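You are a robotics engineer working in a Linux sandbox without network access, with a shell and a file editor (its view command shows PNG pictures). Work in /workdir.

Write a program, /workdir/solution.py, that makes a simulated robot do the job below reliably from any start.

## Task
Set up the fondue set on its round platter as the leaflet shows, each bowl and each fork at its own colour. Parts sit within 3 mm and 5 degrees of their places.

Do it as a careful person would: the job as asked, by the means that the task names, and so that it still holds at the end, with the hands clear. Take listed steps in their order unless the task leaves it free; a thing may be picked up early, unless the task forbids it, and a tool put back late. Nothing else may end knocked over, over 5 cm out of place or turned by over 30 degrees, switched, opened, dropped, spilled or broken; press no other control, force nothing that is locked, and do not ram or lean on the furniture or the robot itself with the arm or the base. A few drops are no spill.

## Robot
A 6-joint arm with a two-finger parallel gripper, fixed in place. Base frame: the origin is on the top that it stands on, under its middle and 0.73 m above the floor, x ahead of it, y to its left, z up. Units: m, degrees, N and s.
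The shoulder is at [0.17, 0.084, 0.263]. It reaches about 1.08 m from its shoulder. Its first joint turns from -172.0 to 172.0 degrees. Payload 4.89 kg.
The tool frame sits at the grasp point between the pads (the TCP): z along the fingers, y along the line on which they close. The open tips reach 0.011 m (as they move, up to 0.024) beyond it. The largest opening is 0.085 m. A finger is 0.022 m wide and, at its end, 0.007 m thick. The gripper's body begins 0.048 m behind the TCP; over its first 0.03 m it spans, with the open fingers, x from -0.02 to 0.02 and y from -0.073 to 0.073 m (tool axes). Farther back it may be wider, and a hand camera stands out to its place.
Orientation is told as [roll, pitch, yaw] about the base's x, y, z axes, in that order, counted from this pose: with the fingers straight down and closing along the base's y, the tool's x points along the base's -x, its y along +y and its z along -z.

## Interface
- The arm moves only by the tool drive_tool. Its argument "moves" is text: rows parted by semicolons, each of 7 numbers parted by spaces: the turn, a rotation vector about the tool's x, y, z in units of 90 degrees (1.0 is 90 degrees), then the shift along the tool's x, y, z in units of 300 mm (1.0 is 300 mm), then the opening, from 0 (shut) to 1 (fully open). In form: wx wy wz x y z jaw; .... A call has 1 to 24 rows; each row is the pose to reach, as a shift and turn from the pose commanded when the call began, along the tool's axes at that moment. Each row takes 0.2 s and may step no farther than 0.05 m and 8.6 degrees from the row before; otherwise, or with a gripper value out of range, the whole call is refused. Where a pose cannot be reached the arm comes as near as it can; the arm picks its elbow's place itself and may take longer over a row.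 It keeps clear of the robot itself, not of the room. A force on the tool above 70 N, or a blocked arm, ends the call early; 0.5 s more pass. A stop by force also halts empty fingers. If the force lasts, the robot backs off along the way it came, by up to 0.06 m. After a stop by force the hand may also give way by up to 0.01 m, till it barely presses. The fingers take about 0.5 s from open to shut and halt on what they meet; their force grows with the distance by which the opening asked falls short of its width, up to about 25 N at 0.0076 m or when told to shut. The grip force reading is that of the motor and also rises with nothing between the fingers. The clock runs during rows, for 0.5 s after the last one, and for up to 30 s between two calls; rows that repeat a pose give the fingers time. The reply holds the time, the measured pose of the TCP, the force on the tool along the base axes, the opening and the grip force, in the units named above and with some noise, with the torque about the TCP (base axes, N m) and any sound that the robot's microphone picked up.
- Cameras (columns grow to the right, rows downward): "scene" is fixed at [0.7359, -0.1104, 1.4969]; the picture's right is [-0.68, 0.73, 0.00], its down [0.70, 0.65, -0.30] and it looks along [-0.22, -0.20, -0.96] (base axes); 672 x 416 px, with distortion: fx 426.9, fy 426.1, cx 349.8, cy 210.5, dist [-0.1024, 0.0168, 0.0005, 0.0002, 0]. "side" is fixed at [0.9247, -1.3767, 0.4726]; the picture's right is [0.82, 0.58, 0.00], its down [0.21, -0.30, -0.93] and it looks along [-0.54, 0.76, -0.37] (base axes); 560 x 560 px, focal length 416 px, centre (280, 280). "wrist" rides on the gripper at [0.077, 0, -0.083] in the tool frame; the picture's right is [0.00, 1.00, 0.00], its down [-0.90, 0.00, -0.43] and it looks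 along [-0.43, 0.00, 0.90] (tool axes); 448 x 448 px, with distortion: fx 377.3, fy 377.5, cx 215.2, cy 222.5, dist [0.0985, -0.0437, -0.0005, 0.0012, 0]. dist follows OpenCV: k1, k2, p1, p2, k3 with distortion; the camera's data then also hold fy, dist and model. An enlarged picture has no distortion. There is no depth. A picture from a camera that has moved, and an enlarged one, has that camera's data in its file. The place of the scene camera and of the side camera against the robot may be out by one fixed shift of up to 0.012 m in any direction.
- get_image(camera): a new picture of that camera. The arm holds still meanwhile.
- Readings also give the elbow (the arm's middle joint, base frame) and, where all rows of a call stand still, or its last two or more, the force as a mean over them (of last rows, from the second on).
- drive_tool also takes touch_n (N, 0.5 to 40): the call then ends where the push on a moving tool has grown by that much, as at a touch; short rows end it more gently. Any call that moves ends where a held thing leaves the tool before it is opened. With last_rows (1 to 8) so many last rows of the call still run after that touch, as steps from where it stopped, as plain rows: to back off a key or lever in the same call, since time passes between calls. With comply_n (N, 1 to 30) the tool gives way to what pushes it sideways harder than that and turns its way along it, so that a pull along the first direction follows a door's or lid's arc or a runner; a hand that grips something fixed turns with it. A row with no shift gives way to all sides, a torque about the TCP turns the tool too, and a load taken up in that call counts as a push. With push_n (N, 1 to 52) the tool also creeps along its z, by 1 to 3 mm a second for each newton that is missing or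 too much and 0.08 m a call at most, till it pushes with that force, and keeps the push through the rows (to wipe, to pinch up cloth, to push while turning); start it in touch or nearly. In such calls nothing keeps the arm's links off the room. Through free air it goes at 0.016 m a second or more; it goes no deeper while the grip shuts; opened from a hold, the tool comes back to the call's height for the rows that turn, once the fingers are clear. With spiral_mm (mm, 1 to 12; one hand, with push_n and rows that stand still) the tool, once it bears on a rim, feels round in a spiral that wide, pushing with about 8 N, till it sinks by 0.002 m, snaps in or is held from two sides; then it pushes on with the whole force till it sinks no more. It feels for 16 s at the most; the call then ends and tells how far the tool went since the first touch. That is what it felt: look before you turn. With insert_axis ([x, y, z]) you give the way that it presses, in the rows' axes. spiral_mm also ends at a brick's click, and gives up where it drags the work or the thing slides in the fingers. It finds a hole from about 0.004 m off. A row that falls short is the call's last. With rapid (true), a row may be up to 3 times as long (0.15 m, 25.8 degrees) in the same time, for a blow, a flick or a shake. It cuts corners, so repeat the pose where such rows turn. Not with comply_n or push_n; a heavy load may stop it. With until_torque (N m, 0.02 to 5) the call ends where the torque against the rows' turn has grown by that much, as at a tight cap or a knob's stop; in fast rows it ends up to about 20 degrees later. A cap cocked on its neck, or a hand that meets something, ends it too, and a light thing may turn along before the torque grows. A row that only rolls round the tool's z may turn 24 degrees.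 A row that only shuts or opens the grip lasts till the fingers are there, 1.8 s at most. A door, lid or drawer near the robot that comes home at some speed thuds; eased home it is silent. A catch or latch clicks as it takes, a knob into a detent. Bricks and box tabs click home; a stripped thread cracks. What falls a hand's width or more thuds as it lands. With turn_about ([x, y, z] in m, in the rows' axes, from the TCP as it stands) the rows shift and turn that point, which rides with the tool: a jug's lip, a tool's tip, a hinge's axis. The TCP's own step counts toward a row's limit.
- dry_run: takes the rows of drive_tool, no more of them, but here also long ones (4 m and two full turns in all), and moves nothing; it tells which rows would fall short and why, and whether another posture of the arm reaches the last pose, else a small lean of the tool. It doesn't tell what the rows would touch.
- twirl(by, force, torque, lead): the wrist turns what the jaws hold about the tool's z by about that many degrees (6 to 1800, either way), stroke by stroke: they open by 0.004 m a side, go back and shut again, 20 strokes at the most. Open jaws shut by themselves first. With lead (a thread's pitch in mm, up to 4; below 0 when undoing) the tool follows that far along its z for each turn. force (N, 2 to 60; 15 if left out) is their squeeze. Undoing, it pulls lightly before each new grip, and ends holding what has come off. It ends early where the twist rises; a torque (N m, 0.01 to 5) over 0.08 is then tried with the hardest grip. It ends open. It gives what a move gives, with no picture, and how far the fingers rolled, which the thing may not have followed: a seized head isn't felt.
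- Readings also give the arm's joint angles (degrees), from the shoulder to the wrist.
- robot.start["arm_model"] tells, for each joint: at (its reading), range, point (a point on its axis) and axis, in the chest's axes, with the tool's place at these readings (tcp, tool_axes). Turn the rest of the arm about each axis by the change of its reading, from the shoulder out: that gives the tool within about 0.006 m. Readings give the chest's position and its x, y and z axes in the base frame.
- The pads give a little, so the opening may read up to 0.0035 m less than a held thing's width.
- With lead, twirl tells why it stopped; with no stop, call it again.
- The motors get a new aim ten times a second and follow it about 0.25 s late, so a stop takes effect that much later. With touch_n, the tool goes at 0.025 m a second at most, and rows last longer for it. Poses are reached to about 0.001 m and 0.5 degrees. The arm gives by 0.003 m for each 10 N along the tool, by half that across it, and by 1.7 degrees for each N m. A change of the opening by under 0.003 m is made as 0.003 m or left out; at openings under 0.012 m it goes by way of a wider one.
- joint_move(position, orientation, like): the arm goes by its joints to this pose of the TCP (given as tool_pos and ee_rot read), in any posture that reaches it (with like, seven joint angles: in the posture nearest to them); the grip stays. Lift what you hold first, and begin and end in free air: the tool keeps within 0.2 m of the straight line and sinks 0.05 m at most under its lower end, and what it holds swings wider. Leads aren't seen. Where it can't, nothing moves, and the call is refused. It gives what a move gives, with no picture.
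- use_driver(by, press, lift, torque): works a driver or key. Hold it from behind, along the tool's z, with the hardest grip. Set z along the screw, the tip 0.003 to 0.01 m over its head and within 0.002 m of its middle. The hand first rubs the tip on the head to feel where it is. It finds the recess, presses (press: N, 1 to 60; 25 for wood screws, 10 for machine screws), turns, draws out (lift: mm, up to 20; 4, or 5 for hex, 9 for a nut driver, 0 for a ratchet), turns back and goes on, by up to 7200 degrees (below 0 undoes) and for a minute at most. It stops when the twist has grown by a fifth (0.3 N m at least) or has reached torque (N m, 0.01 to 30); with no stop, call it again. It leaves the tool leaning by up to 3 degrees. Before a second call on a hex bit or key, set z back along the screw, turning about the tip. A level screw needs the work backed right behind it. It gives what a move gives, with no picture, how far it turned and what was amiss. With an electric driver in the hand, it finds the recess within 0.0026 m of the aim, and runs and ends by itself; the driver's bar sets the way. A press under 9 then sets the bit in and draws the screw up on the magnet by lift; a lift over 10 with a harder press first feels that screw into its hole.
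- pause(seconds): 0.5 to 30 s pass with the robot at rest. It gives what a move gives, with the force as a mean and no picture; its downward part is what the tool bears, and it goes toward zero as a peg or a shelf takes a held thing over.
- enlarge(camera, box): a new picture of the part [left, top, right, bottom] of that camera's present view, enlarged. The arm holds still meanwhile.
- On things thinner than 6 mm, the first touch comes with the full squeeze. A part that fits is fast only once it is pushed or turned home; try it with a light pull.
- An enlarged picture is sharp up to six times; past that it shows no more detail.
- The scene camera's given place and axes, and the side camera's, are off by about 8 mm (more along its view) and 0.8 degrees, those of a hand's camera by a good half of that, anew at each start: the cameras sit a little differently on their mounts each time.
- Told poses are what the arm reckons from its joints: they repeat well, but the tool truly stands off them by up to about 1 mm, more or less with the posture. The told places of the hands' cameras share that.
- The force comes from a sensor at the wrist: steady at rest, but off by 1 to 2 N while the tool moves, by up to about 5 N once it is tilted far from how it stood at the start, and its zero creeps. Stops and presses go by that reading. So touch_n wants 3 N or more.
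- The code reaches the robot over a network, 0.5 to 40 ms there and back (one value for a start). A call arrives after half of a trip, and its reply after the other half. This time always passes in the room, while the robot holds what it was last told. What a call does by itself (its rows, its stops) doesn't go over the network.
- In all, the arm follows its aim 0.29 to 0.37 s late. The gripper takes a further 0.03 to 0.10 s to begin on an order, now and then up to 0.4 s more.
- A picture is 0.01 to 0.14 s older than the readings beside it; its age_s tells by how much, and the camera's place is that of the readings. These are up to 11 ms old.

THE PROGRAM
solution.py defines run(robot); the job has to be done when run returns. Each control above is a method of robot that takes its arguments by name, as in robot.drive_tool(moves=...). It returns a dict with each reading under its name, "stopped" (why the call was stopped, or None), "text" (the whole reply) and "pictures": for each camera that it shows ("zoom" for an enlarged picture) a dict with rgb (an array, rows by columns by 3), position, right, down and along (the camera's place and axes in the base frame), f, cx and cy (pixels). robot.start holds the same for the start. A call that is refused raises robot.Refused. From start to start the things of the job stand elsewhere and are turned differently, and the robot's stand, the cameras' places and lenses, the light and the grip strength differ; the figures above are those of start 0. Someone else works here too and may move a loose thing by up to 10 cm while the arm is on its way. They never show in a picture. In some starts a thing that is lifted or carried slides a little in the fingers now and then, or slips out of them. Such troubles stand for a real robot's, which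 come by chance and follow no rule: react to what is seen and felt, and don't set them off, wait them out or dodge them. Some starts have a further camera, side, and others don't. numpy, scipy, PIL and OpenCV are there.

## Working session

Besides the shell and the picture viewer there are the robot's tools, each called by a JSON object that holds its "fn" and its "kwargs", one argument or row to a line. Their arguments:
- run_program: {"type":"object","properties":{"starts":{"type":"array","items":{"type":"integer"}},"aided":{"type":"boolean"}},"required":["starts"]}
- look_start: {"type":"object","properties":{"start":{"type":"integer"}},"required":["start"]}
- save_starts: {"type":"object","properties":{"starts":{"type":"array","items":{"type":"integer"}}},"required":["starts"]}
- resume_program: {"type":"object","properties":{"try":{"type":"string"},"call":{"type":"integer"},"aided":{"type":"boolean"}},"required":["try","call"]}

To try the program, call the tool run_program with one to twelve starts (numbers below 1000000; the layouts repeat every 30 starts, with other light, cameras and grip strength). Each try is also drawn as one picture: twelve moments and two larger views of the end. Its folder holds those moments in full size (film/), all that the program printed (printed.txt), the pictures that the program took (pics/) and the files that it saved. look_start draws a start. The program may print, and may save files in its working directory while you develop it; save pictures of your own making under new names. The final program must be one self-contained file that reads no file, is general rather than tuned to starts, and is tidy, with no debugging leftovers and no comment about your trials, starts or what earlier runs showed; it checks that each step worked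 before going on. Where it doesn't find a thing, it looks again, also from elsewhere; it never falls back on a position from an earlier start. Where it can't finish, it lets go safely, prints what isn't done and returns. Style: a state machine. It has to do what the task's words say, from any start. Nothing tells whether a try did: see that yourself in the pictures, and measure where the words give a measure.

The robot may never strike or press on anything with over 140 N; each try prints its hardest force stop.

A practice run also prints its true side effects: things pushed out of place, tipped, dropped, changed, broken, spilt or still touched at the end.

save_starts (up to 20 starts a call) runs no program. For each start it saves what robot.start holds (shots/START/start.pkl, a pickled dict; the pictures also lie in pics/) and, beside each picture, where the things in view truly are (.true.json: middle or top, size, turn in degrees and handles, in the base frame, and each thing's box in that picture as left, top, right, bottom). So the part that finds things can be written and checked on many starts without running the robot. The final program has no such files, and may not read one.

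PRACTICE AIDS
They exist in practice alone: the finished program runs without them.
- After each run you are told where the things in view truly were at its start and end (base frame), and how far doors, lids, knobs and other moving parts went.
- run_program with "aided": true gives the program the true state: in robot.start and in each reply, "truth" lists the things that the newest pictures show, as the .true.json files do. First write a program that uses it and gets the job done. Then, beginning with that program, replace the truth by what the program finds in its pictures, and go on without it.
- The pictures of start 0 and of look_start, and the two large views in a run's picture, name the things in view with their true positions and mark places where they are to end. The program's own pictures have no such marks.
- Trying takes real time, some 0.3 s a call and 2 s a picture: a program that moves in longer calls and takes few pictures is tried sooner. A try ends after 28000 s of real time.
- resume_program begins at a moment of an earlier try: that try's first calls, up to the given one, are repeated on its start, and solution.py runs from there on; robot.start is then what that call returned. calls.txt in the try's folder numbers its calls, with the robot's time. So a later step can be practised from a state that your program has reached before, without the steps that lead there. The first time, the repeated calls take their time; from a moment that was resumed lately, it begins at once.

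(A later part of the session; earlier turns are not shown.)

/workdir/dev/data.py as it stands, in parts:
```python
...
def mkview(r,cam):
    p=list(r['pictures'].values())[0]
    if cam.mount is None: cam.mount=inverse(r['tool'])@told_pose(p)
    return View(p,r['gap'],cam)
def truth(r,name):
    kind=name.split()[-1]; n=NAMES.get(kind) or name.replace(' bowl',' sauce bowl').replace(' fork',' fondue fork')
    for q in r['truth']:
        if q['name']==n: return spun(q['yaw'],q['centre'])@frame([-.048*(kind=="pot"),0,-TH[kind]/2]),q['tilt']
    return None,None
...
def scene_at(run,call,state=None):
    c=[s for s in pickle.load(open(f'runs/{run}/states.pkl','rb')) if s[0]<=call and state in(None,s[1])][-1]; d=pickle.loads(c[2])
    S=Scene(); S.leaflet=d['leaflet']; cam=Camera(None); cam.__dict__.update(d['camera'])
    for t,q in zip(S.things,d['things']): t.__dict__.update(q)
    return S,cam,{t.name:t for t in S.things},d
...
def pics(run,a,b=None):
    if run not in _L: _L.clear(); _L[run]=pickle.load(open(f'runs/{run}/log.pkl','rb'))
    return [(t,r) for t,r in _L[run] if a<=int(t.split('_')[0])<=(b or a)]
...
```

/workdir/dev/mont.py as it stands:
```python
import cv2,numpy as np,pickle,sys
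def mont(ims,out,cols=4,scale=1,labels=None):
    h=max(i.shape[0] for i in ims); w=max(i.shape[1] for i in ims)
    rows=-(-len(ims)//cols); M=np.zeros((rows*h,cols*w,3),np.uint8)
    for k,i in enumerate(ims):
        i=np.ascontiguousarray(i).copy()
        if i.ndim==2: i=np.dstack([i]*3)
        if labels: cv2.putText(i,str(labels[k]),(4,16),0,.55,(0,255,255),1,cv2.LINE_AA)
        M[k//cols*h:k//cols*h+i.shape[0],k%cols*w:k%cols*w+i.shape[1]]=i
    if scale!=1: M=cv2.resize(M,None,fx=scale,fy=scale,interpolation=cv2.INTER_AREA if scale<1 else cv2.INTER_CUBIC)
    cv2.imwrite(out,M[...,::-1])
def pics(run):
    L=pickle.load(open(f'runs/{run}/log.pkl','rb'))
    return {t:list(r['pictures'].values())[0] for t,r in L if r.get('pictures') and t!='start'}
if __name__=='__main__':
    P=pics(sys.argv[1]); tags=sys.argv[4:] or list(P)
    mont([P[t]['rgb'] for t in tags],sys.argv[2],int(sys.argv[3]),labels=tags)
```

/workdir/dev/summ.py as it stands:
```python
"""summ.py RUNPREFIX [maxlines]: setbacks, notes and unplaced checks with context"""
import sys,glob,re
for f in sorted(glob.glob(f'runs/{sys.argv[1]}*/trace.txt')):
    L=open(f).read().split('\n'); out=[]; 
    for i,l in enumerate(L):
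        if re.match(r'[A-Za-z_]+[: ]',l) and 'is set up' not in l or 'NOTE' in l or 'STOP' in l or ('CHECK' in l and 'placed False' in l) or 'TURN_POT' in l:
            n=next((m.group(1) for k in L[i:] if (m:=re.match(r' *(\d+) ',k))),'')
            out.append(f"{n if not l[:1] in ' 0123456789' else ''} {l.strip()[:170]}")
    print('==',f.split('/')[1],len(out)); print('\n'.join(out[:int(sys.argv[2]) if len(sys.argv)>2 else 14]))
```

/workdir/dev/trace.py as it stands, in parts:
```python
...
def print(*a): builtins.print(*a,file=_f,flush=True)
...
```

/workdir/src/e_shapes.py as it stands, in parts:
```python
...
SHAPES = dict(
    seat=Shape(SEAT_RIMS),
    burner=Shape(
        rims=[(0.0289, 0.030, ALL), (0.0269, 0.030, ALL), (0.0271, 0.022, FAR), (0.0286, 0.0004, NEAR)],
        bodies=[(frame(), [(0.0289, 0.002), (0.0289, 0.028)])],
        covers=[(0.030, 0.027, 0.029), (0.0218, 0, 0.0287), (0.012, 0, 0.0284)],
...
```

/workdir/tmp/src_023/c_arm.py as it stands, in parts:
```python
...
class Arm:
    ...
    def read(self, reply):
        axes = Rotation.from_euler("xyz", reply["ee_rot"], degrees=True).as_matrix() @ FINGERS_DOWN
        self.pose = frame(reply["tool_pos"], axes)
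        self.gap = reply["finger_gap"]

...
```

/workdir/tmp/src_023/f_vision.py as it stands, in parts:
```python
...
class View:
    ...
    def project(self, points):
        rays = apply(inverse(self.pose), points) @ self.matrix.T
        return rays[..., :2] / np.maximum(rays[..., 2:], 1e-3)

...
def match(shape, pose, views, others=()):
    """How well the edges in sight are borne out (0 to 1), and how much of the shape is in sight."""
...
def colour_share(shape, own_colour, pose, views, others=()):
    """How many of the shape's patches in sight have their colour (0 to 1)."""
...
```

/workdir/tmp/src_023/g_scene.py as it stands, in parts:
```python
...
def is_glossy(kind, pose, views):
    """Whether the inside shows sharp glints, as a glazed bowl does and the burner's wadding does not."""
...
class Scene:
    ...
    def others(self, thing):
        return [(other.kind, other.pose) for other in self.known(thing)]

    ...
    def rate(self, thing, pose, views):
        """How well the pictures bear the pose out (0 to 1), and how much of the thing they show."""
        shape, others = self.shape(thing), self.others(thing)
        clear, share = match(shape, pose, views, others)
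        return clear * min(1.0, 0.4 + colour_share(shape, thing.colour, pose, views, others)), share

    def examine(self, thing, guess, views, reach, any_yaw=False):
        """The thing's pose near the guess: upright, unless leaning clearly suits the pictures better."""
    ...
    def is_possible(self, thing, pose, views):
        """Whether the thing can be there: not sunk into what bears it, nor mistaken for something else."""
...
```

{"fn": "run_program", "kwargs": {
  "starts": [72,73,74,75,76,77,78,79,80,81,82,83],
  "aided": true
}}

```text
start 72: the program ran to its end; ended at 731 s after 532 calls; force stops 0; side effects: none; picture: runs/023_start72/film.png
truly, at the start (base frame, m): fondue platter middle [0.268, -0.473, 0.041], turned 88.0 degrees; spirit burner middle [0.475, -0.194, 0.015], turned 97.0 degrees; burner top middle [0.307, -0.264, 0.02], turned 90.0 degrees; iron pot stand middle [0.44, -0.739, 0.049], turned -102.0 degrees; fondue pot middle [0.166, -0.782, 0.05], turned -87.0 degrees; splash ring middle [0.433, -0.92, 0.022], turned -16.0 degrees; red sauce bowl middle [0.307, -0.112, 0.026], turned 90.0 degrees; red fondue fork middle [0.2, -0.17, 0.123], turned 90.0 degrees; yellow sauce bowl middle [0.395, -0.188, 0.026], turned 90.0 degrees; yellow fondue fork middle [0.2, -0.05, 0.123], turned 90.0 degrees; green sauce bowl middle [0.262, -0.037, 0.026], turned -1.0 degrees; green fondue fork middle [0.2, -0.25, 0.123], turned 90.0 degrees; blue sauce bowl middle [0.433, -0.037, 0.026], turned 171.0 degrees; blue fondue fork middle [0.2, -0.09, 0.123], turned 90.0 degrees; white sauce bowl middle [0.395, -0.112, 0.026], turned 90.0 degrees; white fondue fork middle [0.2, -0.13, 0.123], turned 90.0 degrees
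truly, at the end (base frame, m): fondue platter middle [0.268, -0.473, 0.041], turned 88.0 degrees; spirit burner middle [0.268, -0.473, 0.037], turned 65.0 degrees; burner top middle [0.268, -0.473, 0.057], turned 133.0 degrees; iron pot stand middle [0.268, -0.473, 0.066], turned -152.0 degrees; fondue pot middle [0.293, -0.433, 0.145], turned 57.0 degrees; splash ring middle [0.267, -0.473, 0.195], turned -92.0 degrees; red sauce bowl middle [0.16, -0.47, 0.04], turned 29.0 degrees; red fondue fork middle [0.156, -0.406, 0.137], turned 89.0 degrees; yellow sauce bowl middle [0.217, -0.379, 0.04], turned 13.0 degrees; yellow fondue fork middle [0.269, -0.347, 0.137], turned 88.0 degrees; green sauce bowl middle [0.325, -0.381, 0.04], turned -16.0 degrees; green fondue fork middle [0.375, -0.413, 0.137], turned 89.0 degrees; blue sauce bowl middle [0.375, -0.477, 0.04], turned 126.0 degrees; blue fondue fork middle [0.372, -0.539, 0.137], turned 89.0 degrees; white sauce bowl middle [0.318, -0.567, 0.04], turned 29.0 degrees; white fondue fork middle [0.261, -0.599, 0.137], turned 89.0 degrees
undone: [] setbacks 0 calls 532 t 731.4

start 73: the program ran to its end; ended at 770 s after 544 calls; force stops 0; side effects: none; picture: runs/023_start73/film.png
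truly, at the start (base frame, m): fondue platter middle [0.299, -0.477, 0.041], turned 87.0 degrees; spirit burner middle [0.443, -0.263, 0.023], turned 90.0 degrees; burner top middle [0.528, -0.232, 0.012], turned 118.0 degrees; iron pot stand middle [0.503, -0.724, 0.05], turned -9.0 degrees; fondue pot middle [0.224, -0.868, 0.051], turned -78.0 degrees; splash ring middle [0.409, -0.906, 0.022], turned 171.0 degrees; red sauce bowl middle [0.355, -0.111, 0.026], turned 90.0 degrees; red fondue fork middle [0.247, -0.17, 0.123], turned 90.0 degrees; yellow sauce bowl middle [0.443, -0.187, 0.026], turned 90.0 degrees; yellow fondue fork middle [0.247, -0.05, 0.123], turned 90.0 degrees; green sauce bowl middle [0.327, -0.023, 0.026], turned -35.0 degrees; green fondue fork middle [0.247, -0.25, 0.123], turned 90.0 degrees; blue sauce bowl middle [0.443, -0.035, 0.026], turned 90.0 degrees; blue fondue fork middle [0.247, -0.09, 0.123], turned 90.0 degrees; white sauce bowl middle [0.443, -0.111, 0.026], turned 90.0 degrees; white fondue fork middle [0.247, -0.13, 0.123], turned 90.0 degrees
truly, at the end (base frame, m): fondue platter middle [0.299, -0.477, 0.041], turned 87.0 degrees; spirit burner middle [0.299, -0.477, 0.037], turned 117.0 degrees; burner top middle [0.299, -0.477, 0.057], turned 132.0 degrees; iron pot stand middle [0.299, -0.477, 0.066], turned -34.0 degrees; fondue pot middle [0.325, -0.437, 0.145], turned 57.0 degrees; splash ring middle [0.299, -0.476, 0.195], turned 147.0 degrees; red sauce bowl middle [0.192, -0.471, 0.04], turned 27.0 degrees; red fondue fork middle [0.19, -0.408, 0.137], turned 88.0 degrees; yellow sauce bowl middle [0.25, -0.381, 0.04], turned 11.0 degrees; yellow fondue fork middle [0.302, -0.351, 0.137], turned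 87.0 degrees; green sauce bowl middle [0.358, -0.386, 0.04], turned -69.0 degrees; green fondue fork middle [0.408, -0.419, 0.137], turned 87.0 degrees; blue sauce bowl middle [0.407, -0.483, 0.04], turned 87.0 degrees; blue fondue fork middle [0.401, -0.546, 0.137], turned 102.0 degrees; white sauce bowl middle [0.348, -0.573, 0.04], turned 87.0 degrees; white fondue fork middle [0.289, -0.602, 0.137], turned 88.0 degrees
undone: [] setbacks 1 calls 544 t 769.7

start 74: the program ran to its end; ended at 542 s after 336 calls; force stops 0; side effects: none; picture: runs/023_start74/film.png
truly, at the start (base frame, m): fondue platter middle [0.312, -0.49, 0.041], turned 89.0 degrees; spirit burner middle [0.47, -0.255, 0.023], turned 38.0 degrees; burner top middle [0.337, -0.266, 0.02], turned -171.0 degrees; iron pot stand middle [0.425, -0.735, 0.052], turned 90.0 degrees; fondue pot middle [0.21, -0.878, 0.051], turned 115.0 degrees; splash ring middle [0.463, -0.92, 0.022], turned -86.0 degrees; red sauce bowl middle [0.345, -0.102, 0.026], turned -29.0 degrees; red fondue fork middle [0.25, -0.17, 0.123], turned 90.0 degrees; yellow sauce bowl middle [0.538, -0.161, 0.018], turned 97.0 degrees; yellow fondue fork middle [0.25, -0.05, 0.123], turned 90.0 degrees; green sauce bowl middle [0.342, -0.018, 0.026], turned -85.0 degrees; green fondue fork middle [0.25, -0.25, 0.123], turned 90.0 degrees; blue sauce bowl middle [0.445, -0.036, 0.026], turned 90.0 degrees; blue fondue fork middle [0.25, -0.09, 0.123], turned 90.0 degrees; white sauce bowl middle [0.445, -0.112, 0.026], turned 90.0 degrees; white fondue fork middle [0.25, -0.13, 0.123], turned 90.0 degrees
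truly, at the end (base frame, m): fondue platter middle [0.312, -0.49, 0.041], turned 89.0 degrees; spirit burner middle [0.312, -0.49, 0.037], turned 37.0 degrees; burner top middle [0.312, -0.491, 0.057], turned 179.0 degrees; iron pot stand middle [0.407, -0.442, 0.079], turned 130.0 degrees; fondue pot middle [0.21, -0.878, 0.051], turned 115.0 degrees; splash ring middle [0.463, -0.92, 0.022], turned -86.0 degrees; red sauce bowl middle [0.205, -0.488, 0.04], turned -105.0 degrees; red fondue fork middle [0.24, -0.171, 0.123], turned 91.0 degrees; yellow sauce bowl middle [0.259, -0.394, 0.04], turned 66.0 degrees; yellow fondue fork middle [0.239, -0.05, 0.123], turned 91.0 degrees; green sauce bowl middle [0.367, -0.397, 0.04], turned -131.0 degrees; green fondue fork middle [0.242, -0.251, 0.123], turned 91.0 degrees; blue sauce bowl middle [0.407, -0.454, 0.052], turned -176.0 degrees; blue fondue fork middle [0.239, -0.09, 0.123], turned 91.0 degrees; white sauce bowl middle [0.364, -0.583, 0.04], turned 118.0 degrees; white fondue fork middle [0.24, -0.131, 0.123], turned 91.0 degrees
undone: ['stand', 'pot', 'ring', 'red fork', 'purple fork', 'white fork', 'blue fork', 'yellow fork', 'green fork'] setbacks 40 calls 336 t 541.9

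start 75: the program ran to its end; ended at 765 s after 526 calls; force stops 0; side effects: none; picture: runs/023_start75/film.png
truly, at the start (base frame, m): fondue platter middle [0.29, -0.479, 0.041], turned 91.0 degrees; spirit burner middle [0.442, -0.258, 0.023], turned 92.0 degrees; burner top middle [0.354, -0.262, 0.02], turned 92.0 degrees; iron pot stand middle [0.422, -0.729, 0.052], turned 88.0 degrees; fondue pot middle [0.209, -0.805, 0.051], turned 180.0 degrees; splash ring middle [0.43, -0.92, 0.022], turned -98.0 degrees; red sauce bowl middle [0.348, -0.11, 0.026], turned 92.0 degrees; red fondue fork middle [0.243, -0.172, 0.123], turned 92.0 degrees; yellow sauce bowl middle [0.439, -0.182, 0.026], turned 92.0 degrees; yellow fondue fork middle [0.238, -0.052, 0.123], turned 92.0 degrees; green sauce bowl middle [0.345, -0.034, 0.026], turned 92.0 degrees; green fondue fork middle [0.246, -0.252, 0.123], turned 92.0 degrees; blue sauce bowl middle [0.433, -0.03, 0.026], turned 92.0 degrees; blue fondue fork middle [0.24, -0.092, 0.123], turned 92.0 degrees; white sauce bowl middle [0.533, -0.126, 0.018], turned 86.0 degrees; white fondue fork middle [0.241, -0.132, 0.123], turned 92.0 degrees
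truly, at the end (base frame, m): fondue platter middle [0.29, -0.479, 0.041], turned 91.0 degrees; spirit burner middle [0.29, -0.479, 0.037], turned 93.0 degrees; burner top middle [0.29, -0.479, 0.057], turned 91.0 degrees; iron pot stand middle [0.29, -0.48, 0.066], turned 91.0 degrees; fondue pot middle [0.314, -0.437, 0.145], turned 61.0 degrees; splash ring middle [0.29, -0.479, 0.195], turned -90.0 degrees; red sauce bowl middle [0.182, -0.481, 0.04], turned 18.0 degrees; red fondue fork middle [0.177, -0.418, 0.137], turned 91.0 degrees; yellow sauce bowl middle [0.235, -0.387, 0.04], turned 5.0 degrees; yellow fondue fork middle [0.285, -0.353, 0.137], turned 91.0 degrees; green sauce bowl middle [0.343, -0.385, 0.04], turned 18.0 degrees; green fondue fork middle [0.395, -0.415, 0.137], turned 86.0 degrees; blue sauce bowl middle [0.397, -0.478, 0.04], turned 78.0 degrees; blue fondue fork middle [0.397, -0.541, 0.137], turned 92.0 degrees; white sauce bowl middle [0.344, -0.572, 0.04], turned 54.0 degrees; white fondue fork middle [0.289, -0.605, 0.137], turned 91.0 degrees
undone: [] setbacks 1 calls 526 t 765.1

start 76: the program ran to its end; ended at 163 s after 54 calls; force stops 0; side effects: none; picture: runs/023_start76/film.png
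truly, at the start (base frame, m): fondue platter middle [0.301, -0.478, 0.041], turned 95.0 degrees; spirit burner middle [0.418, -0.26, 0.023], turned 84.0 degrees; burner top middle [0.537, -0.162, 0.012], turned -14.0 degrees; iron pot stand middle [0.439, -0.749, 0.052], turned 85.0 degrees; fondue pot middle [0.171, -0.89, 0.051], turned -156.0 degrees; splash ring middle [0.423, -0.909, 0.022], turned 85.0 degrees; red sauce bowl middle [0.369, -0.131, 0.026], turned -172.0 degrees; red fondue fork middle [0.247, -0.17, 0.123], turned 90.0 degrees; yellow sauce bowl middle [0.443, -0.187, 0.026], turned 90.0 degrees; yellow fondue fork middle [0.246, -0.05, 0.123], turned 90.0 degrees; green sauce bowl middle [0.374, -0.013, 0.026], turned -165.0 degrees; green fondue fork middle [0.247, -0.25, 0.123], turned 90.0 degrees; blue sauce bowl middle [0.456, -0.012, 0.026], turned -78.0 degrees; blue fondue fork middle [0.247, -0.09, 0.123], turned 90.0 degrees; white sauce bowl middle [0.443, -0.111, 0.026], turned 90.0 degrees; white fondue fork middle [0.247, -0.13, 0.123], turned 90.0 degrees
truly, at the end (base frame, m): fondue platter middle [0.301, -0.478, 0.041], turned 95.0 degrees; spirit burner middle [0.418, -0.26, 0.023], turned 84.0 degrees; burner top middle [0.537, -0.162, 0.012], turned -14.0 degrees; iron pot stand middle [0.439, -0.749, 0.052], turned 85.0 degrees; fondue pot middle [0.171, -0.89, 0.051], turned -156.0 degrees; splash ring middle [0.423, -0.909, 0.022], turned 85.0 degrees; red sauce bowl middle [0.369, -0.131, 0.026], turned -172.0 degrees; red fondue fork middle [0.247, -0.17, 0.123], turned 90.0 degrees; yellow sauce bowl middle [0.443, -0.187, 0.026], turned 90.0 degrees; yellow fondue fork middle [0.246, -0.05, 0.123], turned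 90.0 degrees; green sauce bowl middle [0.374, -0.013, 0.026], turned -165.0 degrees; green fondue fork middle [0.247, -0.25, 0.123], turned 90.0 degrees; blue sauce bowl middle [0.456, -0.012, 0.026], turned -78.0 degrees; blue fondue fork middle [0.247, -0.09, 0.123], turned 90.0 degrees; white sauce bowl middle [0.443, -0.111, 0.026], turned 90.0 degrees; white fondue fork middle [0.247, -0.13, 0.123], turned 90.0 degrees
undone: ['burner', 'top', 'red bowl', 'purple bowl', 'white bowl', 'blue bowl', 'yellow bowl', 'green bowl', 'stand', 'pot', 'ring', 'red fork', 'purple fork', 'white fork', 'blue fork', 'yellow fork', 'green fork'] setbacks 40 calls 54 t 163.3

start 77: the program ran to its end; ended at 1005 s after 678 calls; force stops 0; side effects: none; picture: runs/023_start77/film.png
truly, at the start (base frame, m): fondue platter middle [0.31, -0.435, 0.041], turned 93.0 degrees; spirit burner middle [0.522, -0.171, 0.015], turned -12.0 degrees; burner top middle [0.355, -0.213, 0.02], turned 90.0 degrees; iron pot stand middle [0.43, -0.681, 0.052], turned 90.0 degrees; fondue pot middle [0.14, -0.74, 0.042], turned -174.0 degrees; splash ring middle [0.457, -0.878, 0.022], turned 131.0 degrees; red sauce bowl middle [0.355, -0.061, 0.026], turned 90.0 degrees; red fondue fork middle [0.247, -0.12, 0.123], turned 90.0 degrees; yellow sauce bowl middle [0.443, -0.137, 0.026], turned 90.0 degrees; yellow fondue fork middle [0.247, 0.0, 0.123], turned 90.0 degrees; green sauce bowl middle [0.393, 0.036, 0.026], turned 134.0 degrees; green fondue fork middle [0.247, -0.2, 0.123], turned 90.0 degrees; blue sauce bowl middle [0.517, 0.027, 0.018], turned -132.0 degrees; blue fondue fork middle [0.247, -0.04, 0.123], turned 90.0 degrees; white sauce bowl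 middle [0.443, -0.061, 0.026], turned 90.0 degrees; white fondue fork middle [0.247, -0.08, 0.123], turned 90.0 degrees
truly, at the end (base frame, m): fondue platter middle [0.311, -0.434, 0.041], turned 93.0 degrees; spirit burner middle [0.311, -0.434, 0.037], turned 21.0 degrees; burner top middle [0.31, -0.434, 0.057], turned 93.0 degrees; iron pot stand middle [0.311, -0.435, 0.066], turned 93.0 degrees; fondue pot middle [0.332, -0.393, 0.145], turned 64.0 degrees; splash ring middle [0.311, -0.435, 0.195], turned 93.0 degrees; red sauce bowl middle [0.203, -0.44, 0.04], turned 48.0 degrees; red fondue fork middle [0.195, -0.377, 0.137], turned 93.0 degrees; yellow sauce bowl middle [0.253, -0.344, 0.04], turned 93.0 degrees; yellow fondue fork middle [0.301, -0.309, 0.137], turned 93.0 degrees; green sauce bowl middle [0.36, -0.339, 0.04], turned 138.0 degrees; green fondue fork middle [0.413, -0.367, 0.137], turned 93.0 degrees; blue sauce bowl middle [0.419, -0.429, 0.04], turned -129.0 degrees; blue fondue fork middle [0.419, -0.493, 0.137], turned 95.0 degrees; white sauce bowl middle [0.369, -0.525, 0.04], turned 78.0 degrees; white fondue fork middle [0.313, -0.561, 0.137], turned 94.0 degrees
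undone: [] setbacks 7 calls 678 t 1005.1

start 78: the program ran to its end; ended at 730 s after 529 calls; force stops 0; side effects: none; picture: runs/023_start78/film.png
truly, at the start (base frame, m): fondue platter middle [0.288, -0.479, 0.041], turned 90.0 degrees; spirit burner middle [0.529, -0.244, 0.015], turned 105.0 degrees; burner top middle [0.355, -0.263, 0.02], turned 90.0 degrees; iron pot stand middle [0.43, -0.731, 0.052], turned 90.0 degrees; fondue pot middle [0.211, -0.874, 0.051], turned 105.0 degrees; splash ring middle [0.47, -0.916, 0.022], turned -111.0 degrees; red sauce bowl middle [0.355, -0.111, 0.026], turned 90.0 degrees; red fondue fork middle [0.247, -0.17, 0.123], turned 90.0 degrees; yellow sauce bowl middle [0.443, -0.187, 0.026], turned 90.0 degrees; yellow fondue fork middle [0.247, -0.05, 0.123], turned 90.0 degrees; green sauce bowl middle [0.322, -0.026, 0.026], turned -156.0 degrees; green fondue fork middle [0.247, -0.25, 0.123], turned 90.0 degrees; blue sauce bowl middle [0.443, -0.035, 0.026], turned 90.0 degrees; blue fondue fork middle [0.247, -0.09, 0.123], turned 90.0 degrees; white sauce bowl middle [0.521, -0.074, 0.018], turned -89.0 degrees; white fondue fork middle [0.247, -0.13, 0.123], turned 90.0 degrees
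truly, at the end (base frame, m): fondue platter middle [0.288, -0.48, 0.041], turned 90.0 degrees; spirit burner middle [0.289, -0.48, 0.037], turned 105.0 degrees; burner top middle [0.288, -0.479, 0.057], turned 90.0 degrees; iron pot stand middle [0.288, -0.48, 0.066], turned 90.0 degrees; fondue pot middle [0.312, -0.438, 0.145], turned 60.0 degrees; splash ring middle [0.288, -0.48, 0.195], turned -91.0 degrees; red sauce bowl middle [0.18, -0.48, 0.04], turned 15.0 degrees; red fondue fork middle [0.175, -0.416, 0.137], turned 90.0 degrees; yellow sauce bowl middle [0.234, -0.387, 0.04], turned 15.0 degrees; yellow fondue fork middle [0.285, -0.353, 0.137], turned 90.0 degrees; green sauce bowl middle [0.341, -0.386, 0.04], turned 173.0 degrees; green fondue fork middle [0.394, -0.416, 0.137], turned 90.0 degrees; blue sauce bowl middle [0.396, -0.479, 0.04], turned 76.0 degrees; blue fondue fork middle [0.394, -0.542, 0.137], turned 90.0 degrees; white sauce bowl middle [0.342, -0.573, 0.04], turned -120.0 degrees; white fondue fork middle [0.285, -0.605, 0.137], turned 90.0 degrees
undone: [] setbacks 0 calls 529 t 729.8

start 79: the program ran to its end; ended at 606 s after 405 calls; force stops 0; side effects: none; picture: runs/023_start79/film.png
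truly, at the start (base frame, m): fondue platter middle [0.298, -0.476, 0.041], turned 91.0 degrees; spirit burner middle [0.536, -0.161, 0.015], turned -85.0 degrees; burner top middle [0.355, -0.263, 0.02], turned 90.0 degrees; iron pot stand middle [0.43, -0.74, 0.052], turned 95.0 degrees; fondue pot middle [0.262, -0.812, 0.051], turned 97.0 degrees; splash ring middle [0.504, -0.926, 0.021], turned 51.0 degrees; red sauce bowl middle [0.355, -0.111, 0.026], turned 90.0 degrees; red fondue fork middle [0.247, -0.17, 0.123], turned 90.0 degrees; yellow sauce bowl middle [0.443, -0.187, 0.026], turned 90.0 degrees; yellow fondue fork middle [0.247, -0.05, 0.123], turned 90.0 degrees; green sauce bowl middle [0.355, -0.035, 0.026], turned 90.0 degrees; green fondue fork middle [0.247, -0.25, 0.123], turned 90.0 degrees; blue sauce bowl middle [0.493, -0.022, 0.024], turned 108.0 degrees; blue fondue fork middle [0.247, -0.09, 0.123], turned 90.0 degrees; white sauce bowl middle [0.443, -0.111, 0.026], turned 90.0 degrees; white fondue fork middle [0.247, -0.13, 0.123], turned 90.0 degrees
truly, at the end (base frame, m): fondue platter middle [0.298, -0.476, 0.041], turned 91.0 degrees; spirit burner middle [0.299, -0.476, 0.037], turned -83.0 degrees; burner top middle [0.299, -0.476, 0.057], turned 91.0 degrees; iron pot stand middle [0.299, -0.477, 0.066], turned 91.0 degrees; fondue pot middle [0.321, -0.435, 0.145], turned 62.0 degrees; splash ring middle [0.504, -0.926, 0.021], turned 51.0 degrees; red sauce bowl middle [0.191, -0.48, 0.04], turned 16.0 degrees; red fondue fork middle [0.247, -0.172, 0.123], turned 92.0 degrees; yellow sauce bowl middle [0.242, -0.384, 0.04], turned 31.0 degrees; yellow fondue fork middle [0.243, -0.051, 0.123], turned 92.0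 degrees; green sauce bowl middle [0.35, -0.382, 0.04], turned 16.0 degrees; green fondue fork middle [0.248, -0.252, 0.123], turned 92.0 degrees; blue sauce bowl middle [0.407, -0.472, 0.04], turned 109.0 degrees; blue fondue fork middle [0.245, -0.091, 0.123], turned 92.0 degrees; white sauce bowl middle [0.355, -0.568, 0.04], turned 121.0 degrees; white fondue fork middle [0.246, -0.131, 0.123], turned 92.0 degrees
undone: ['ring', 'red fork', 'purple fork', 'white fork', 'blue fork', 'yellow fork', 'green fork'] setbacks 40 calls 405 t 606.4

start 80: the program ran to its end; ended at 764 s after 545 calls; force stops 0; side effects: none; picture: runs/023_start80/film.png
truly, at the start (base frame, m): fondue platter middle [0.247, -0.478, 0.041], turned 93.0 degrees; spirit burner middle [0.487, -0.183, 0.015], turned -172.0 degrees; burner top middle [0.307, -0.264, 0.02], turned 90.0 degrees; iron pot stand middle [0.431, -0.721, 0.049], turned -98.0 degrees; fondue pot middle [0.186, -0.868, 0.05], turned 177.0 degrees; splash ring middle [0.438, -0.932, 0.02], turned -72.0 degrees; red sauce bowl middle [0.32, -0.115, 0.026], turned 95.0 degrees; red fondue fork middle [0.2, -0.17, 0.123], turned 90.0 degrees; yellow sauce bowl middle [0.395, -0.188, 0.026], turned 90.0 degrees; yellow fondue fork middle [0.2, -0.05, 0.123], turned 90.0 degrees; green sauce bowl middle [0.307, -0.036, 0.026], turned 90.0 degrees; green fondue fork middle [0.2, -0.25, 0.123], turned 90.0 degrees; blue sauce bowl middle [0.429, -0.017, 0.026], turned -32.0 degrees; blue fondue fork middle [0.2, -0.09, 0.123], turned 90.0 degrees; white sauce bowl middle [0.395, -0.112, 0.026], turned 90.0 degrees; white fondue fork middle [0.2, -0.13, 0.123], turned 90.0 degrees
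truly, at the end (base frame, m): fondue platter middle [0.247, -0.478, 0.041], turned 93.0 degrees; spirit burner middle [0.246, -0.478, 0.037], turned -168.0 degrees; burner top middle [0.246, -0.479, 0.057], turned 93.0 degrees; iron pot stand middle [0.247, -0.478, 0.066], turned -147.0 degrees; fondue pot middle [0.269, -0.436, 0.145], turned 62.0 degrees; splash ring middle [0.246, -0.478, 0.195], turned 33.0 degrees; red sauce bowl middle [0.139, -0.485, 0.04], turned 40.0 degrees; red fondue fork middle [0.131, -0.421, 0.137], turned 94.0 degrees; yellow sauce bowl middle [0.187, -0.388, 0.04], turned 33.0 degrees; yellow fondue fork middle [0.236, -0.352, 0.137], turned 93.0 degrees; green sauce bowl middle [0.296, -0.382, 0.04], turned 18.0 degrees; green fondue fork middle [0.349, -0.409, 0.137], turned 93.0 degrees; blue sauce bowl middle [0.355, -0.473, 0.04], turned -28.0 degrees; blue fondue fork middle [0.356, -0.535, 0.137], turned 94.0 degrees; white sauce bowl middle [0.306, -0.569, 0.04], turned 123.0 degrees; white fondue fork middle [0.25, -0.604, 0.137], turned 94.0 degrees
undone: [] setbacks 0 calls 545 t 763.5

start 81: the program ran to its end; ended at 762 s after 545 calls; force stops 0; side effects: none; picture: runs/023_start81/film.png
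truly, at the start (base frame, m): fondue platter middle [0.294, -0.48, 0.041], turned 90.0 degrees; spirit burner middle [0.546, -0.256, 0.015], turned 71.0 degrees; burner top middle [0.355, -0.263, 0.02], turned 90.0 degrees; iron pot stand middle [0.476, -0.736, 0.05], turned -112.0 degrees; fondue pot middle [0.252, -0.806, 0.051], turned -89.0 degrees; splash ring middle [0.402, -0.929, 0.022], turned 89.0 degrees; red sauce bowl middle [0.41, -0.107, 0.026], turned -179.0 degrees; red fondue fork middle [0.247, -0.17, 0.123], turned 90.0 degrees; yellow sauce bowl middle [0.443, -0.187, 0.026], turned 90.0 degrees; yellow fondue fork middle [0.247, -0.05, 0.123], turned 90.0 degrees; green sauce bowl middle [0.355, -0.035, 0.026], turned 90.0 degrees; green fondue fork middle [0.247, -0.25, 0.123], turned 90.0 degrees; blue sauce bowl middle [0.443, -0.035, 0.026], turned 90.0 degrees; blue fondue fork middle [0.247, -0.09, 0.123], turned 90.0 degrees; white sauce bowl middle [0.544, -0.126, 0.018], turned 66.0 degrees; white fondue fork middle [0.247, -0.13, 0.123], turned 90.0 degrees
truly, at the end (base frame, m): fondue platter middle [0.294, -0.48, 0.041], turned 90.0 degrees; spirit burner middle [0.294, -0.481, 0.037], turned 72.0 degrees; burner top middle [0.294, -0.481, 0.057], turned 90.0 degrees; iron pot stand middle [0.294, -0.481, 0.066], turned -150.0 degrees; fondue pot middle [0.318, -0.439, 0.145], turned 59.0 degrees; splash ring middle [0.294, -0.48, 0.195], turned 90.0 degrees; red sauce bowl middle [0.187, -0.481, 0.04], turned 152.0 degrees; red fondue fork middle [0.182, -0.418, 0.137], turned 87.0 degrees; yellow sauce bowl middle [0.24, -0.387, 0.04], turned 16.0 degrees; yellow fondue fork middle [0.291, -0.354, 0.137], turned 92.0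 degrees; green sauce bowl middle [0.347, -0.387, 0.04], turned 105.0 degrees; green fondue fork middle [0.4, -0.417, 0.137], turned 90.0 degrees; blue sauce bowl middle [0.403, -0.479, 0.04], turned 129.0 degrees; blue fondue fork middle [0.401, -0.543, 0.137], turned 92.0 degrees; white sauce bowl middle [0.349, -0.573, 0.04], turned 36.0 degrees; white fondue fork middle [0.292, -0.606, 0.137], turned 91.0 degrees
undone: [] setbacks 1 calls 545 t 761.9

start 82: the program ran to its end; ended at 712 s after 515 calls; force stops 0; side effects: none; picture: runs/023_start82/film.png
truly, at the start (base frame, m): fondue platter middle [0.289, -0.471, 0.041], turned 89.0 degrees; spirit burner middle [0.443, -0.263, 0.023], turned 90.0 degrees; burner top middle [0.355, -0.263, 0.02], turned 90.0 degrees; iron pot stand middle [0.489, -0.732, 0.05], turned -6.0 degrees; fondue pot middle [0.169, -0.856, 0.051], turned -116.0 degrees; splash ring middle [0.456, -0.926, 0.022], turned 62.0 degrees; red sauce bowl middle [0.355, -0.111, 0.026], turned 90.0 degrees; red fondue fork middle [0.247, -0.17, 0.123], turned 90.0 degrees; yellow sauce bowl middle [0.443, -0.187, 0.026], turned 90.0 degrees; yellow fondue fork middle [0.247, -0.05, 0.123], turned 90.0 degrees; green sauce bowl middle [0.32, -0.026, 0.026], turned 40.0 degrees; green fondue fork middle [0.247, -0.25, 0.123], turned 90.0 degrees; blue sauce bowl middle [0.441, -0.017, 0.026], turned 167.0 degrees; blue fondue fork middle [0.247, -0.09, 0.123], turned 90.0 degrees; white sauce bowl middle [0.541, -0.171, 0.018], turned -52.0 degrees; white fondue fork middle [0.247, -0.13, 0.123], turned 90.0 degrees
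truly, at the end (base frame, m): fondue platter middle [0.288, -0.471, 0.041], turned 89.0 degrees; spirit burner middle [0.288, -0.472, 0.037], turned 89.0 degrees; burner top middle [0.288, -0.472, 0.057], turned 89.0 degrees; iron pot stand middle [0.289, -0.471, 0.066], turned -31.0 degrees; fondue pot middle [0.312, -0.431, 0.145], turned 59.0 degrees; splash ring middle [0.288, -0.472, 0.195], turned 89.0 degrees; red sauce bowl middle [0.181, -0.469, 0.04], turned -15.0 degrees; red fondue fork middle [0.177, -0.406, 0.137], turned 89.0 degrees; yellow sauce bowl middle [0.235, -0.377, 0.04], turned 14.0 degrees; yellow fondue fork middle [0.287, -0.345, 0.137], turned 90.0 degrees; green sauce bowl middle [0.344, -0.38, 0.04], turned 28.0 degrees; green fondue fork middle [0.395, -0.41, 0.137], turned 89.0 degrees; blue sauce bowl middle [0.396, -0.474, 0.04], turned 157.0 degrees; blue fondue fork middle [0.394, -0.536, 0.137], turned 87.0 degrees; white sauce bowl middle [0.341, -0.565, 0.04], turned -81.0 degrees; white fondue fork middle [0.283, -0.597, 0.137], turned 90.0 degrees
undone: [] setbacks 0 calls 515 t 711.8

start 83: the program ran to its end; ended at 711 s after 520 calls; force stops 0; side effects: none; picture: runs/023_start83/film.png
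truly, at the start (base frame, m): fondue platter middle [0.323, -0.469, 0.041], turned 89.0 degrees; spirit burner middle [0.471, -0.239, 0.023], turned 90.0 degrees; burner top middle [0.357, -0.264, 0.02], turned 90.0 degrees; iron pot stand middle [0.481, -0.739, 0.05], turned -94.0 degrees; fondue pot middle [0.28, -0.817, 0.051], turned 94.0 degrees; splash ring middle [0.445, -0.908, 0.022], turned 94.0 degrees; red sauce bowl middle [0.357, -0.112, 0.026], turned 90.0 degrees; red fondue fork middle [0.25, -0.17, 0.123], turned 90.0 degrees; yellow sauce bowl middle [0.433, -0.15, 0.026], turned 170.0 degrees; yellow fondue fork middle [0.25, -0.05, 0.123], turned 90.0 degrees; green sauce bowl middle [0.357, -0.036, 0.026], turned 90.0 degrees; green fondue fork middle [0.25, -0.25, 0.123], turned 90.0 degrees; blue sauce bowl middle [0.445, -0.036, 0.026], turned 90.0 degrees; blue fondue fork middle [0.25, -0.09, 0.123], turned 90.0 degrees; white sauce bowl middle [0.528, -0.124, 0.018], turned 120.0 degrees; white fondue fork middle [0.25, -0.13, 0.123], turned 90.0 degrees
truly, at the end (base frame, m): fondue platter middle [0.323, -0.469, 0.041], turned 89.0 degrees; spirit burner middle [0.324, -0.469, 0.037], turned 90.0 degrees; burner top middle [0.323, -0.469, 0.057], turned 89.0 degrees; iron pot stand middle [0.323, -0.469, 0.066], turned -151.0 degrees; fondue pot middle [0.348, -0.428, 0.145], turned 59.0 degrees; splash ring middle [0.324, -0.469, 0.195], turned 89.0 degrees; red sauce bowl middle [0.216, -0.467, 0.04], turned 29.0 degrees; red fondue fork middle [0.212, -0.403, 0.137], turned 89.0 degrees; yellow sauce bowl middle [0.271, -0.374, 0.04], turned 64.0 degrees; yellow fondue fork middle [0.321, -0.343, 0.137], turned 101.0 degrees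; green sauce bowl middle [0.379, -0.377, 0.04], turned 14.0 degrees; green fondue fork middle [0.43, -0.408, 0.137], turned 89.0 degrees; blue sauce bowl middle [0.431, -0.471, 0.04], turned 74.0 degrees; blue fondue fork middle [0.427, -0.534, 0.137], turned 90.0 degrees; white sauce bowl middle [0.376, -0.563, 0.04], turned 120.0 degrees; white fondue fork middle [0.317, -0.594, 0.137], turned 88.0 degrees
undone: [] setbacks 0 calls 520 t 711.1
```

```bash
cd /workdir; python3 dev/summ.py 023 14 2>&1 | cut -c1-190; cut -c1-170 runs/023_start76/trace.txt | head -24
```

```text
== 023_start72 0

== 023_start73 2
266 GRASP: the pot is not between the fingers
 418 CHECK     cpu 0.9 blue fork [ 406.1 -543.9   21.5] t4.0 gap 24.8 [vs truth [ 0.5  0.7 -0.8] y0.0 t4] err [6.4 0.8 4.  0. ] placed False
== 023_start74 3
253 CARRY: the stand has left the fingers
323 Giving up: the stand was not found
334 Not done: the stand is not in its place; the pot is not in its place; the ring is not in its place; the red fork is not in its place; the purple fork is not in its place;
== 023_start75 4
 STOP 150 stopped in row 5: the held thing left the tool; the commanded pose is now the measured one [1.2, -0.2, -0.3] [0.4948, -0.1858, 0.0861] 0.0156
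149 LIFT: stopped in row 5: the held thing left the tool; the commanded pose is now the measured one
 303 CHECK     cpu 0.6 pot [ 290.2 -480.   102.8] t0.0 gap 25.8 [vs truth [-0.8 -0.4  0.3] y-0.2 t0] err [0.8 0.5 0.  1.9] placed False
 307 TURN_POT  cpu 0.1 pot [ 290.2 -480.   102.8] t0.0 gap 66.3 [vs truth [-1.8  0.6  0.3] y1.8 t0]
== 023_start76 2
52 Giving up: the white bowl was not found
52 Not done: the burner is not in its place; the top is not in its place; the red bowl is not in its place; the purple bowl is not in its place; the white bowl is not in its
== 023_start77 8
48 GRASP: the fingers met something on their way to the burner
306 GRASP: the pot is not between the fingers
324 GRASP: the pot is not between the fingers
342 GRASP: the pot is not between the fingers
358 APPROACH: the pot keeps showing somewhere else
379 APPROACH: the pot keeps showing somewhere else
 STOP 425 stopped in row 13: the held thing left the tool; the commanded pose is now the measured one [0.1, -0.3, 0.7] [0.2245, -0.5584, 0.2082] 0.0
423 CARRY: stopped in row 13: the held thing left the tool; the commanded pose is now the measured one
== 023_start78 0

== 023_start79 9
328 CHOOSE: there is no room to take hold of the ring or what is in its way
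344 CHOOSE: there is no room to take hold of the ring or what is in its way
352 CHOOSE: there is no room to take hold of the ring or what is in its way
360 CHOOSE: there is no room to take hold of the ring or what is in its way
368 CHOOSE: there is no room to take hold of the ring or what is in its way
376 CHOOSE: there is no room to take hold of the ring or what is in its way
384 CHOOSE: there is no room to take hold of the ring or what is in its way
392 Giving up: the ring could not be set in its place
403 Not done: the ring is not in its place; the red fork is not in its place; the purple fork is not in its place; the white fork is not in its place; the blue fork is not in
== 023_start80 1
 442 CHECK     cpu 1.0 green fork [ 353.5 -408.2   22.2] t4.7 gap 24.8 [vs truth [ 0.2  0.4 -0.2] y0.0 t5] err [7.3 0.  4.7 0. ] placed False
== 023_start81 1
78 APPROACH: the burner is not where it was seen
== 023_start82 0

== 023_start83 0

   0 FIND_RACK cpu 0.9 rack [ 239. -146.   -0.] yaw 0.4 pulled 0.000
   7 FIND_PLATTER cpu 1.1 
   9 CALIBRATE cpu24.4 doubt: burner, white bowl, stand, pot, ring cam [ 2.1  8.3 -4.2] [-0.13  0.1   0.38] leaflet 120 [vs truth [-1.1 -0.3 -0.6] y-0.5 t0]
  20 SURVEY    cpu 7.9 doubt: white bowl, stand, ring
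  25 SURVEY    cpu 3.1 doubt: white bowl, stand, ring
  30 SURVEY    cpu 4.0 doubt: white bowl, stand, ring
  34 SURVEY    cpu 8.6 doubt: white bowl, stand, ring
  38 SURVEY    cpu 5.1 doubt: white bowl, stand, ring
  43 SURVEY    cpu 7.9 doubt: white bowl, stand, ring
  47 SURVEY    cpu 3.3 doubt: white bowl, stand, ring
Giving up: the white bowl was not found
  52 SURVEY    cpu 0.0 doubt: white bowl, stand, ring
  52 RETURN_RACK cpu 0.0 rack [ 247. -150.   -0.] yaw 0.0 pulled 0.000
Not done: the burner is not in its place; the top is not in its place; the red bowl is not in its place; the purple bowl is not in its place; the white bowl is not in its
  52 FINISH    cpu 0.0 
```

```bash
cd /workdir && awk '$1>=295 && $1<=480' runs/023_start77/trace.txt | grep -v " CHOOSE " | cut -c1-170; awk '$1>=238 && $1<=290' runs/023_start74/trace.txt | cut -c1-170; cat > tmp/v2.py <<'E'
exec(open('dev/data.py').read())
run='023_start76'
S,cam,N,d=scene_at(run,25); b=N['white bowl']; tiles=[]
for a,z in ((1,7),(20,25),(43,52)):
  for t,r in pics(run,a,z):
    v=mkview(r,cam); T,tl=truth(r,'white bowl')
    if T is None: continue
    p=S.examine(b,T,[v],.005); print(t,np.round(S.rate(b,p,[v]),2),round(match(SHAPES['bowl'],p,[v],S.others(b))[0],2),round(colour_share(SHAPES['bowl'],'white',p,[v]),2),is_glossy('bowl',p,[v]),S.is_possible(b,p,[v]))
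    u=v.project(T[:3,3]).astype(int).clip(50,398); tiles.append(cv2.resize(v.rgb[u[1]-50:u[1]+50,u[0]-50:u[0]+50],None,fx=2.2,fy=2.2))
print(cam.balance,N['burner'].position)
cv2.imwrite('tmp/a.png',cv2.cvtColor(np.hstack(tiles[:8]),cv2.COLOR_RGB2BGR))
E
python3 tmp/v2.py | sed 's/np.float64//g'
```

```text
 295 CHECK     cpu 0.4 stand [ 309.9 -434.4   22.6] t0.0 gap 34.4 [vs truth [-1.1  0.6  0.6] y0.3 t0] err [0.2 0.4 0.  0.5] placed True
 299 APPROACH  cpu 0.7 pot [ 209.2 -726.3   20.8] t23.7 gap 26.3 [vs truth [ 9.1  3.8 -1.4] y1.8 t10] lean [9. 2.] yaw -38
 306 GRASP     cpu 0.1 pot [ 188.9 -737.     4.6] t6.7 gap 26.3 [vs truth [-3.4 -1.1 -0.5] y0.1 t10]
 309 RECOVER   cpu 0.0 pot [ 188.9 -737.     4.6] t6.7 gap 26.3 [vs truth [-3.4 -1.1 -0.5] y0.1 t10]
 313 SURVEY    cpu 0.3 doubt: 
 317 SURVEY    cpu 0.0 doubt: 
 317 APPROACH  cpu 0.7 pot [ 211.4 -726.4   21.2] t25.8 gap 26.3 [vs truth [10.4  4.9 -3.3] y0.6 t10] lean [6. 3.] yaw -23
 324 GRASP     cpu 0.1 pot [ 188.3 -737.2    5. ] t6.8 gap 26.3 [vs truth [-4.  -1.5 -0.2] y0.4 t10]
 327 RECOVER   cpu 0.0 pot [ 188.3 -737.2    5. ] t6.8 gap 26.3 [vs truth [-4.  -1.5 -0.2] y0.4 t10]
 331 SURVEY    cpu 0.3 doubt: 
 335 SURVEY    cpu 0.0 doubt: 
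 335 APPROACH  cpu 0.6 pot [ 179.7 -734.3    0.6] t0.0 gap 26.3 [vs truth [-8.2  1.6  1.1] y-1.0 t10] lean [-15.  10.] yaw 35
 342 GRASP     cpu 0.1 pot [ 201.5 -744.9    7.3] t17.1 gap 26.3 [vs truth [ 4.5 -4.3 -5.3] y0.0 t10]
 345 RECOVER   cpu 0.0 pot [ 201.5 -744.9    7.3] t17.1 gap 26.3 [vs truth [ 4.5 -4.3 -5.3] y0.0 t10]
 349 SURVEY    cpu 0.2 doubt: pot
 354 SURVEY    cpu 0.3 doubt: 
 358 SURVEY    cpu 0.0 doubt: 
 358 APPROACH  cpu 1.5 pot [ 189.4 -720.6   -0. ] t13.0 gap 26.3 [vs truth [-3.4  5.8 -8.4] y2.2 t10] lean [12. 25.] yaw -23
 371 RECOVER   cpu 0.0 pot [ 189.4 -720.6   -0. ] t13.0 gap 26.3 [vs truth [-3.4  5.8 -8.4] y2.2 t10]
 375 SURVEY    cpu 0.2 doubt: 
 379 SURVEY    cpu 0.0 doubt: 
 379 APPROACH  cpu 1.3 pot [ 207.6 -742.1   17.7] t22.0 gap 26.3 [vs truth [ 7.6 -3.6 -1.7] y-0.3 t10] lean [-11.  10.] yaw 36
 392 RECOVER   cpu 0.0 pot [ 207.6 -742.1   17.7] t22.0 gap 26.3 [vs truth [ 7.6 -3.6 -1.7] y-0.3 t10]
 396 SURVEY    cpu 0.2 doubt: pot
 400 SURVEY    cpu 0.3 doubt: 
 404 SURVEY    cpu 0.0 doubt: 
 404 APPROACH  cpu 1.4 pot [ 179.5 -734.8    0.1] t0.0 gap 26.3 [vs truth [-8.1 -1.5  0.6] y2.1 t10] lean [19.  9.] yaw -36
 417 GRASP     cpu 0.1 pot [ 196.2 -731.    10.4] t12.4 gap 5.9 [vs truth [ 6.7  2.4 -0.4] y-6.2 t10]
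 421 LIFT      cpu 0.1 pot [ 188.3 -729.5   53.2] t11.7 gap 5.9 [vs truth [ 0.   0.4 -1.9] y0.2 t10]
 423 CARRY     cpu 0.1 pot [ 187.3 -730.    53.6] t11.0 gap 0.0 [vs truth [-96.6 -42.1  35.2] y-11.9 t15] lean [15. -8.] yaw -110
 425 RECOVER   cpu 0.0 pot [ 284.5 -584.2    3. ] t0.0 gap 26.0 [vs truth [  9.9 159.6  -5.5] y-91.5 t0]
 429 SURVEY    cpu 1.5 doubt: white bowl, pot
 433 SURVEY    cpu 1.1 doubt: pot
 437 SURVEY    cpu 8.0 doubt: 
 441 SURVEY    cpu 0.0 doubt: 
 441 APPROACH  cpu 1.1 pot [ 291.7 -677.2    8.3] t0.0 gap 26.0 [vs truth [-0.7  0.3 -0.2] y-0.4 t0] lean [-0. -0.] yaw -14
 448 GRASP     cpu 0.5 pot [ 291.7 -677.3    8.1] t0.1 gap 5.9 [vs truth [-1.7 -1.8 -0.4] y-1.3 t7]
 452 LIFT      cpu 0.1 pot [ 291.1 -671.5   59. ] t5.5 gap 5.9 [vs truth [-3.8 -0.7  0.8] y0.1 t8]
 454 CARRY     cpu 0.6 pot [ 308.4 -431.3  180.3] t1.8 gap 5.9 [vs truth [1.2 1.9 0.9] y-0.7 t2] lean [7. 1.] yaw -165
 461 LOWER     cpu 0.8 pot [ 310.5 -435.   105.1] t0.3 gap 5.9 [vs truth [1.2 1.8 0.5] y-0.1 t3] err [0.9 2.6 0.3 0.3] placed False
 473 RELEASE   cpu 0.0 pot [ 310.5 -435.   105.1] t0.3 gap 26.0 [vs truth [0.2 0.8 2.5] y-1.1 t0]
 475 CHECK     cpu 0.5 pot [ 309.5 -435.7  103.2] t0.0 gap 26.0 [vs truth [-1.3  0.4  0.7] y-0.2 t0] err [1.4 0.6 0.  1. ] placed True
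 479 APPROACH  cpu 0.6 ring [ 456.6 -878.3    8.1] t0.0 gap 72.0 [vs truth [-0.4 -0.3  0.1] y0.5 t0] lean [-15.   3.] yaw 78
 240 SURVEY    cpu 0.0 doubt: 
 240 CHOOSE    cpu 0.5 stand [ 423.3 -733.8    8.2] t0.0 gap 52.4 [vs truth [-1.7  1.2  0.2] y-0.2 t0]
 240 APPROACH  cpu 0.9 stand [ 423.7 -734.3    8.2] t0.0 gap 34.4 [vs truth [-1.3  0.7  0.2] y-0.2 t0] lean [-0. -0.] yaw -45
 247 GRASP     cpu 0.3 stand [ 423.7 -734.2    8.2] t0.0 gap 14.9 [vs truth [-1.3  0.8  0.2] y-0.3 t0]
 251 LIFT      cpu 1.2 stand [ 432.8 -736.8   50.7] t9.6 gap 16.8 [vs truth [-12.  -13.9  22.1] y-6.9 t23]
 253 CARRY     cpu 1.2 stand [ 432.7 -736.8   50.7] t9.6 gap 10.0 [vs truth [  16.  -284.9  -29.9] y-53.9 t86] lean [3. 9.] yaw -41
 255 RECOVER   cpu 0.0 stand [ 311.4 -488.9   22. ] t0.0 gap 33.5 [vs truth [-95.6 -46.9 -13. ] y-40.8 t79]
 259 SURVEY    cpu 1.6 doubt: top, white bowl, blue bowl, stand
 263 SURVEY    cpu 2.2 doubt: top, white bowl, blue bowl, stand
 267 SURVEY    cpu 1.8 doubt: top, blue bowl, stand
 271 SURVEY    cpu 0.0 doubt: blue bowl, stand
 271 SURVEY    cpu 1.7 doubt: blue bowl, stand
 275 SURVEY    cpu 1.5 doubt: blue bowl, stand
 279 SURVEY    cpu 0.0 doubt: stand
 279 SURVEY    cpu 5.2 doubt: stand
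 284 SURVEY    cpu 4.6 doubt: stand
 288 SURVEY    cpu 4.4 doubt: stand
3_FIND_RACK [0.82 0.74] 0.91 0.06 True False
5_FIND_RACK [0.82 0.73] 0.91 0.06 True False
7_FIND_RACK [0.77 0.73] 0.86 0.06 True False
20_CALIBRATE [0. 0.] 0.0 0.5 False False
22_SURVEY [0. 0.] 0.0 0.5 False False
25_SURVEY [0. 0.] 0.0 0.5 False False
43_SURVEY [0. 0.] 0.0 0.5 False False
45_SURVEY [0.81 0.82] 0.9 0.06 True False
47_SURVEY [0.8  0.85] 0.89 0.06 True False
49_SURVEY [0. 0.] 0.0 0.5 False False
52_SURVEY [0. 0.] 0.0 0.5 False False
[0.76 0.98 1.53] [ 0.42 -0.91  0.  ]
```

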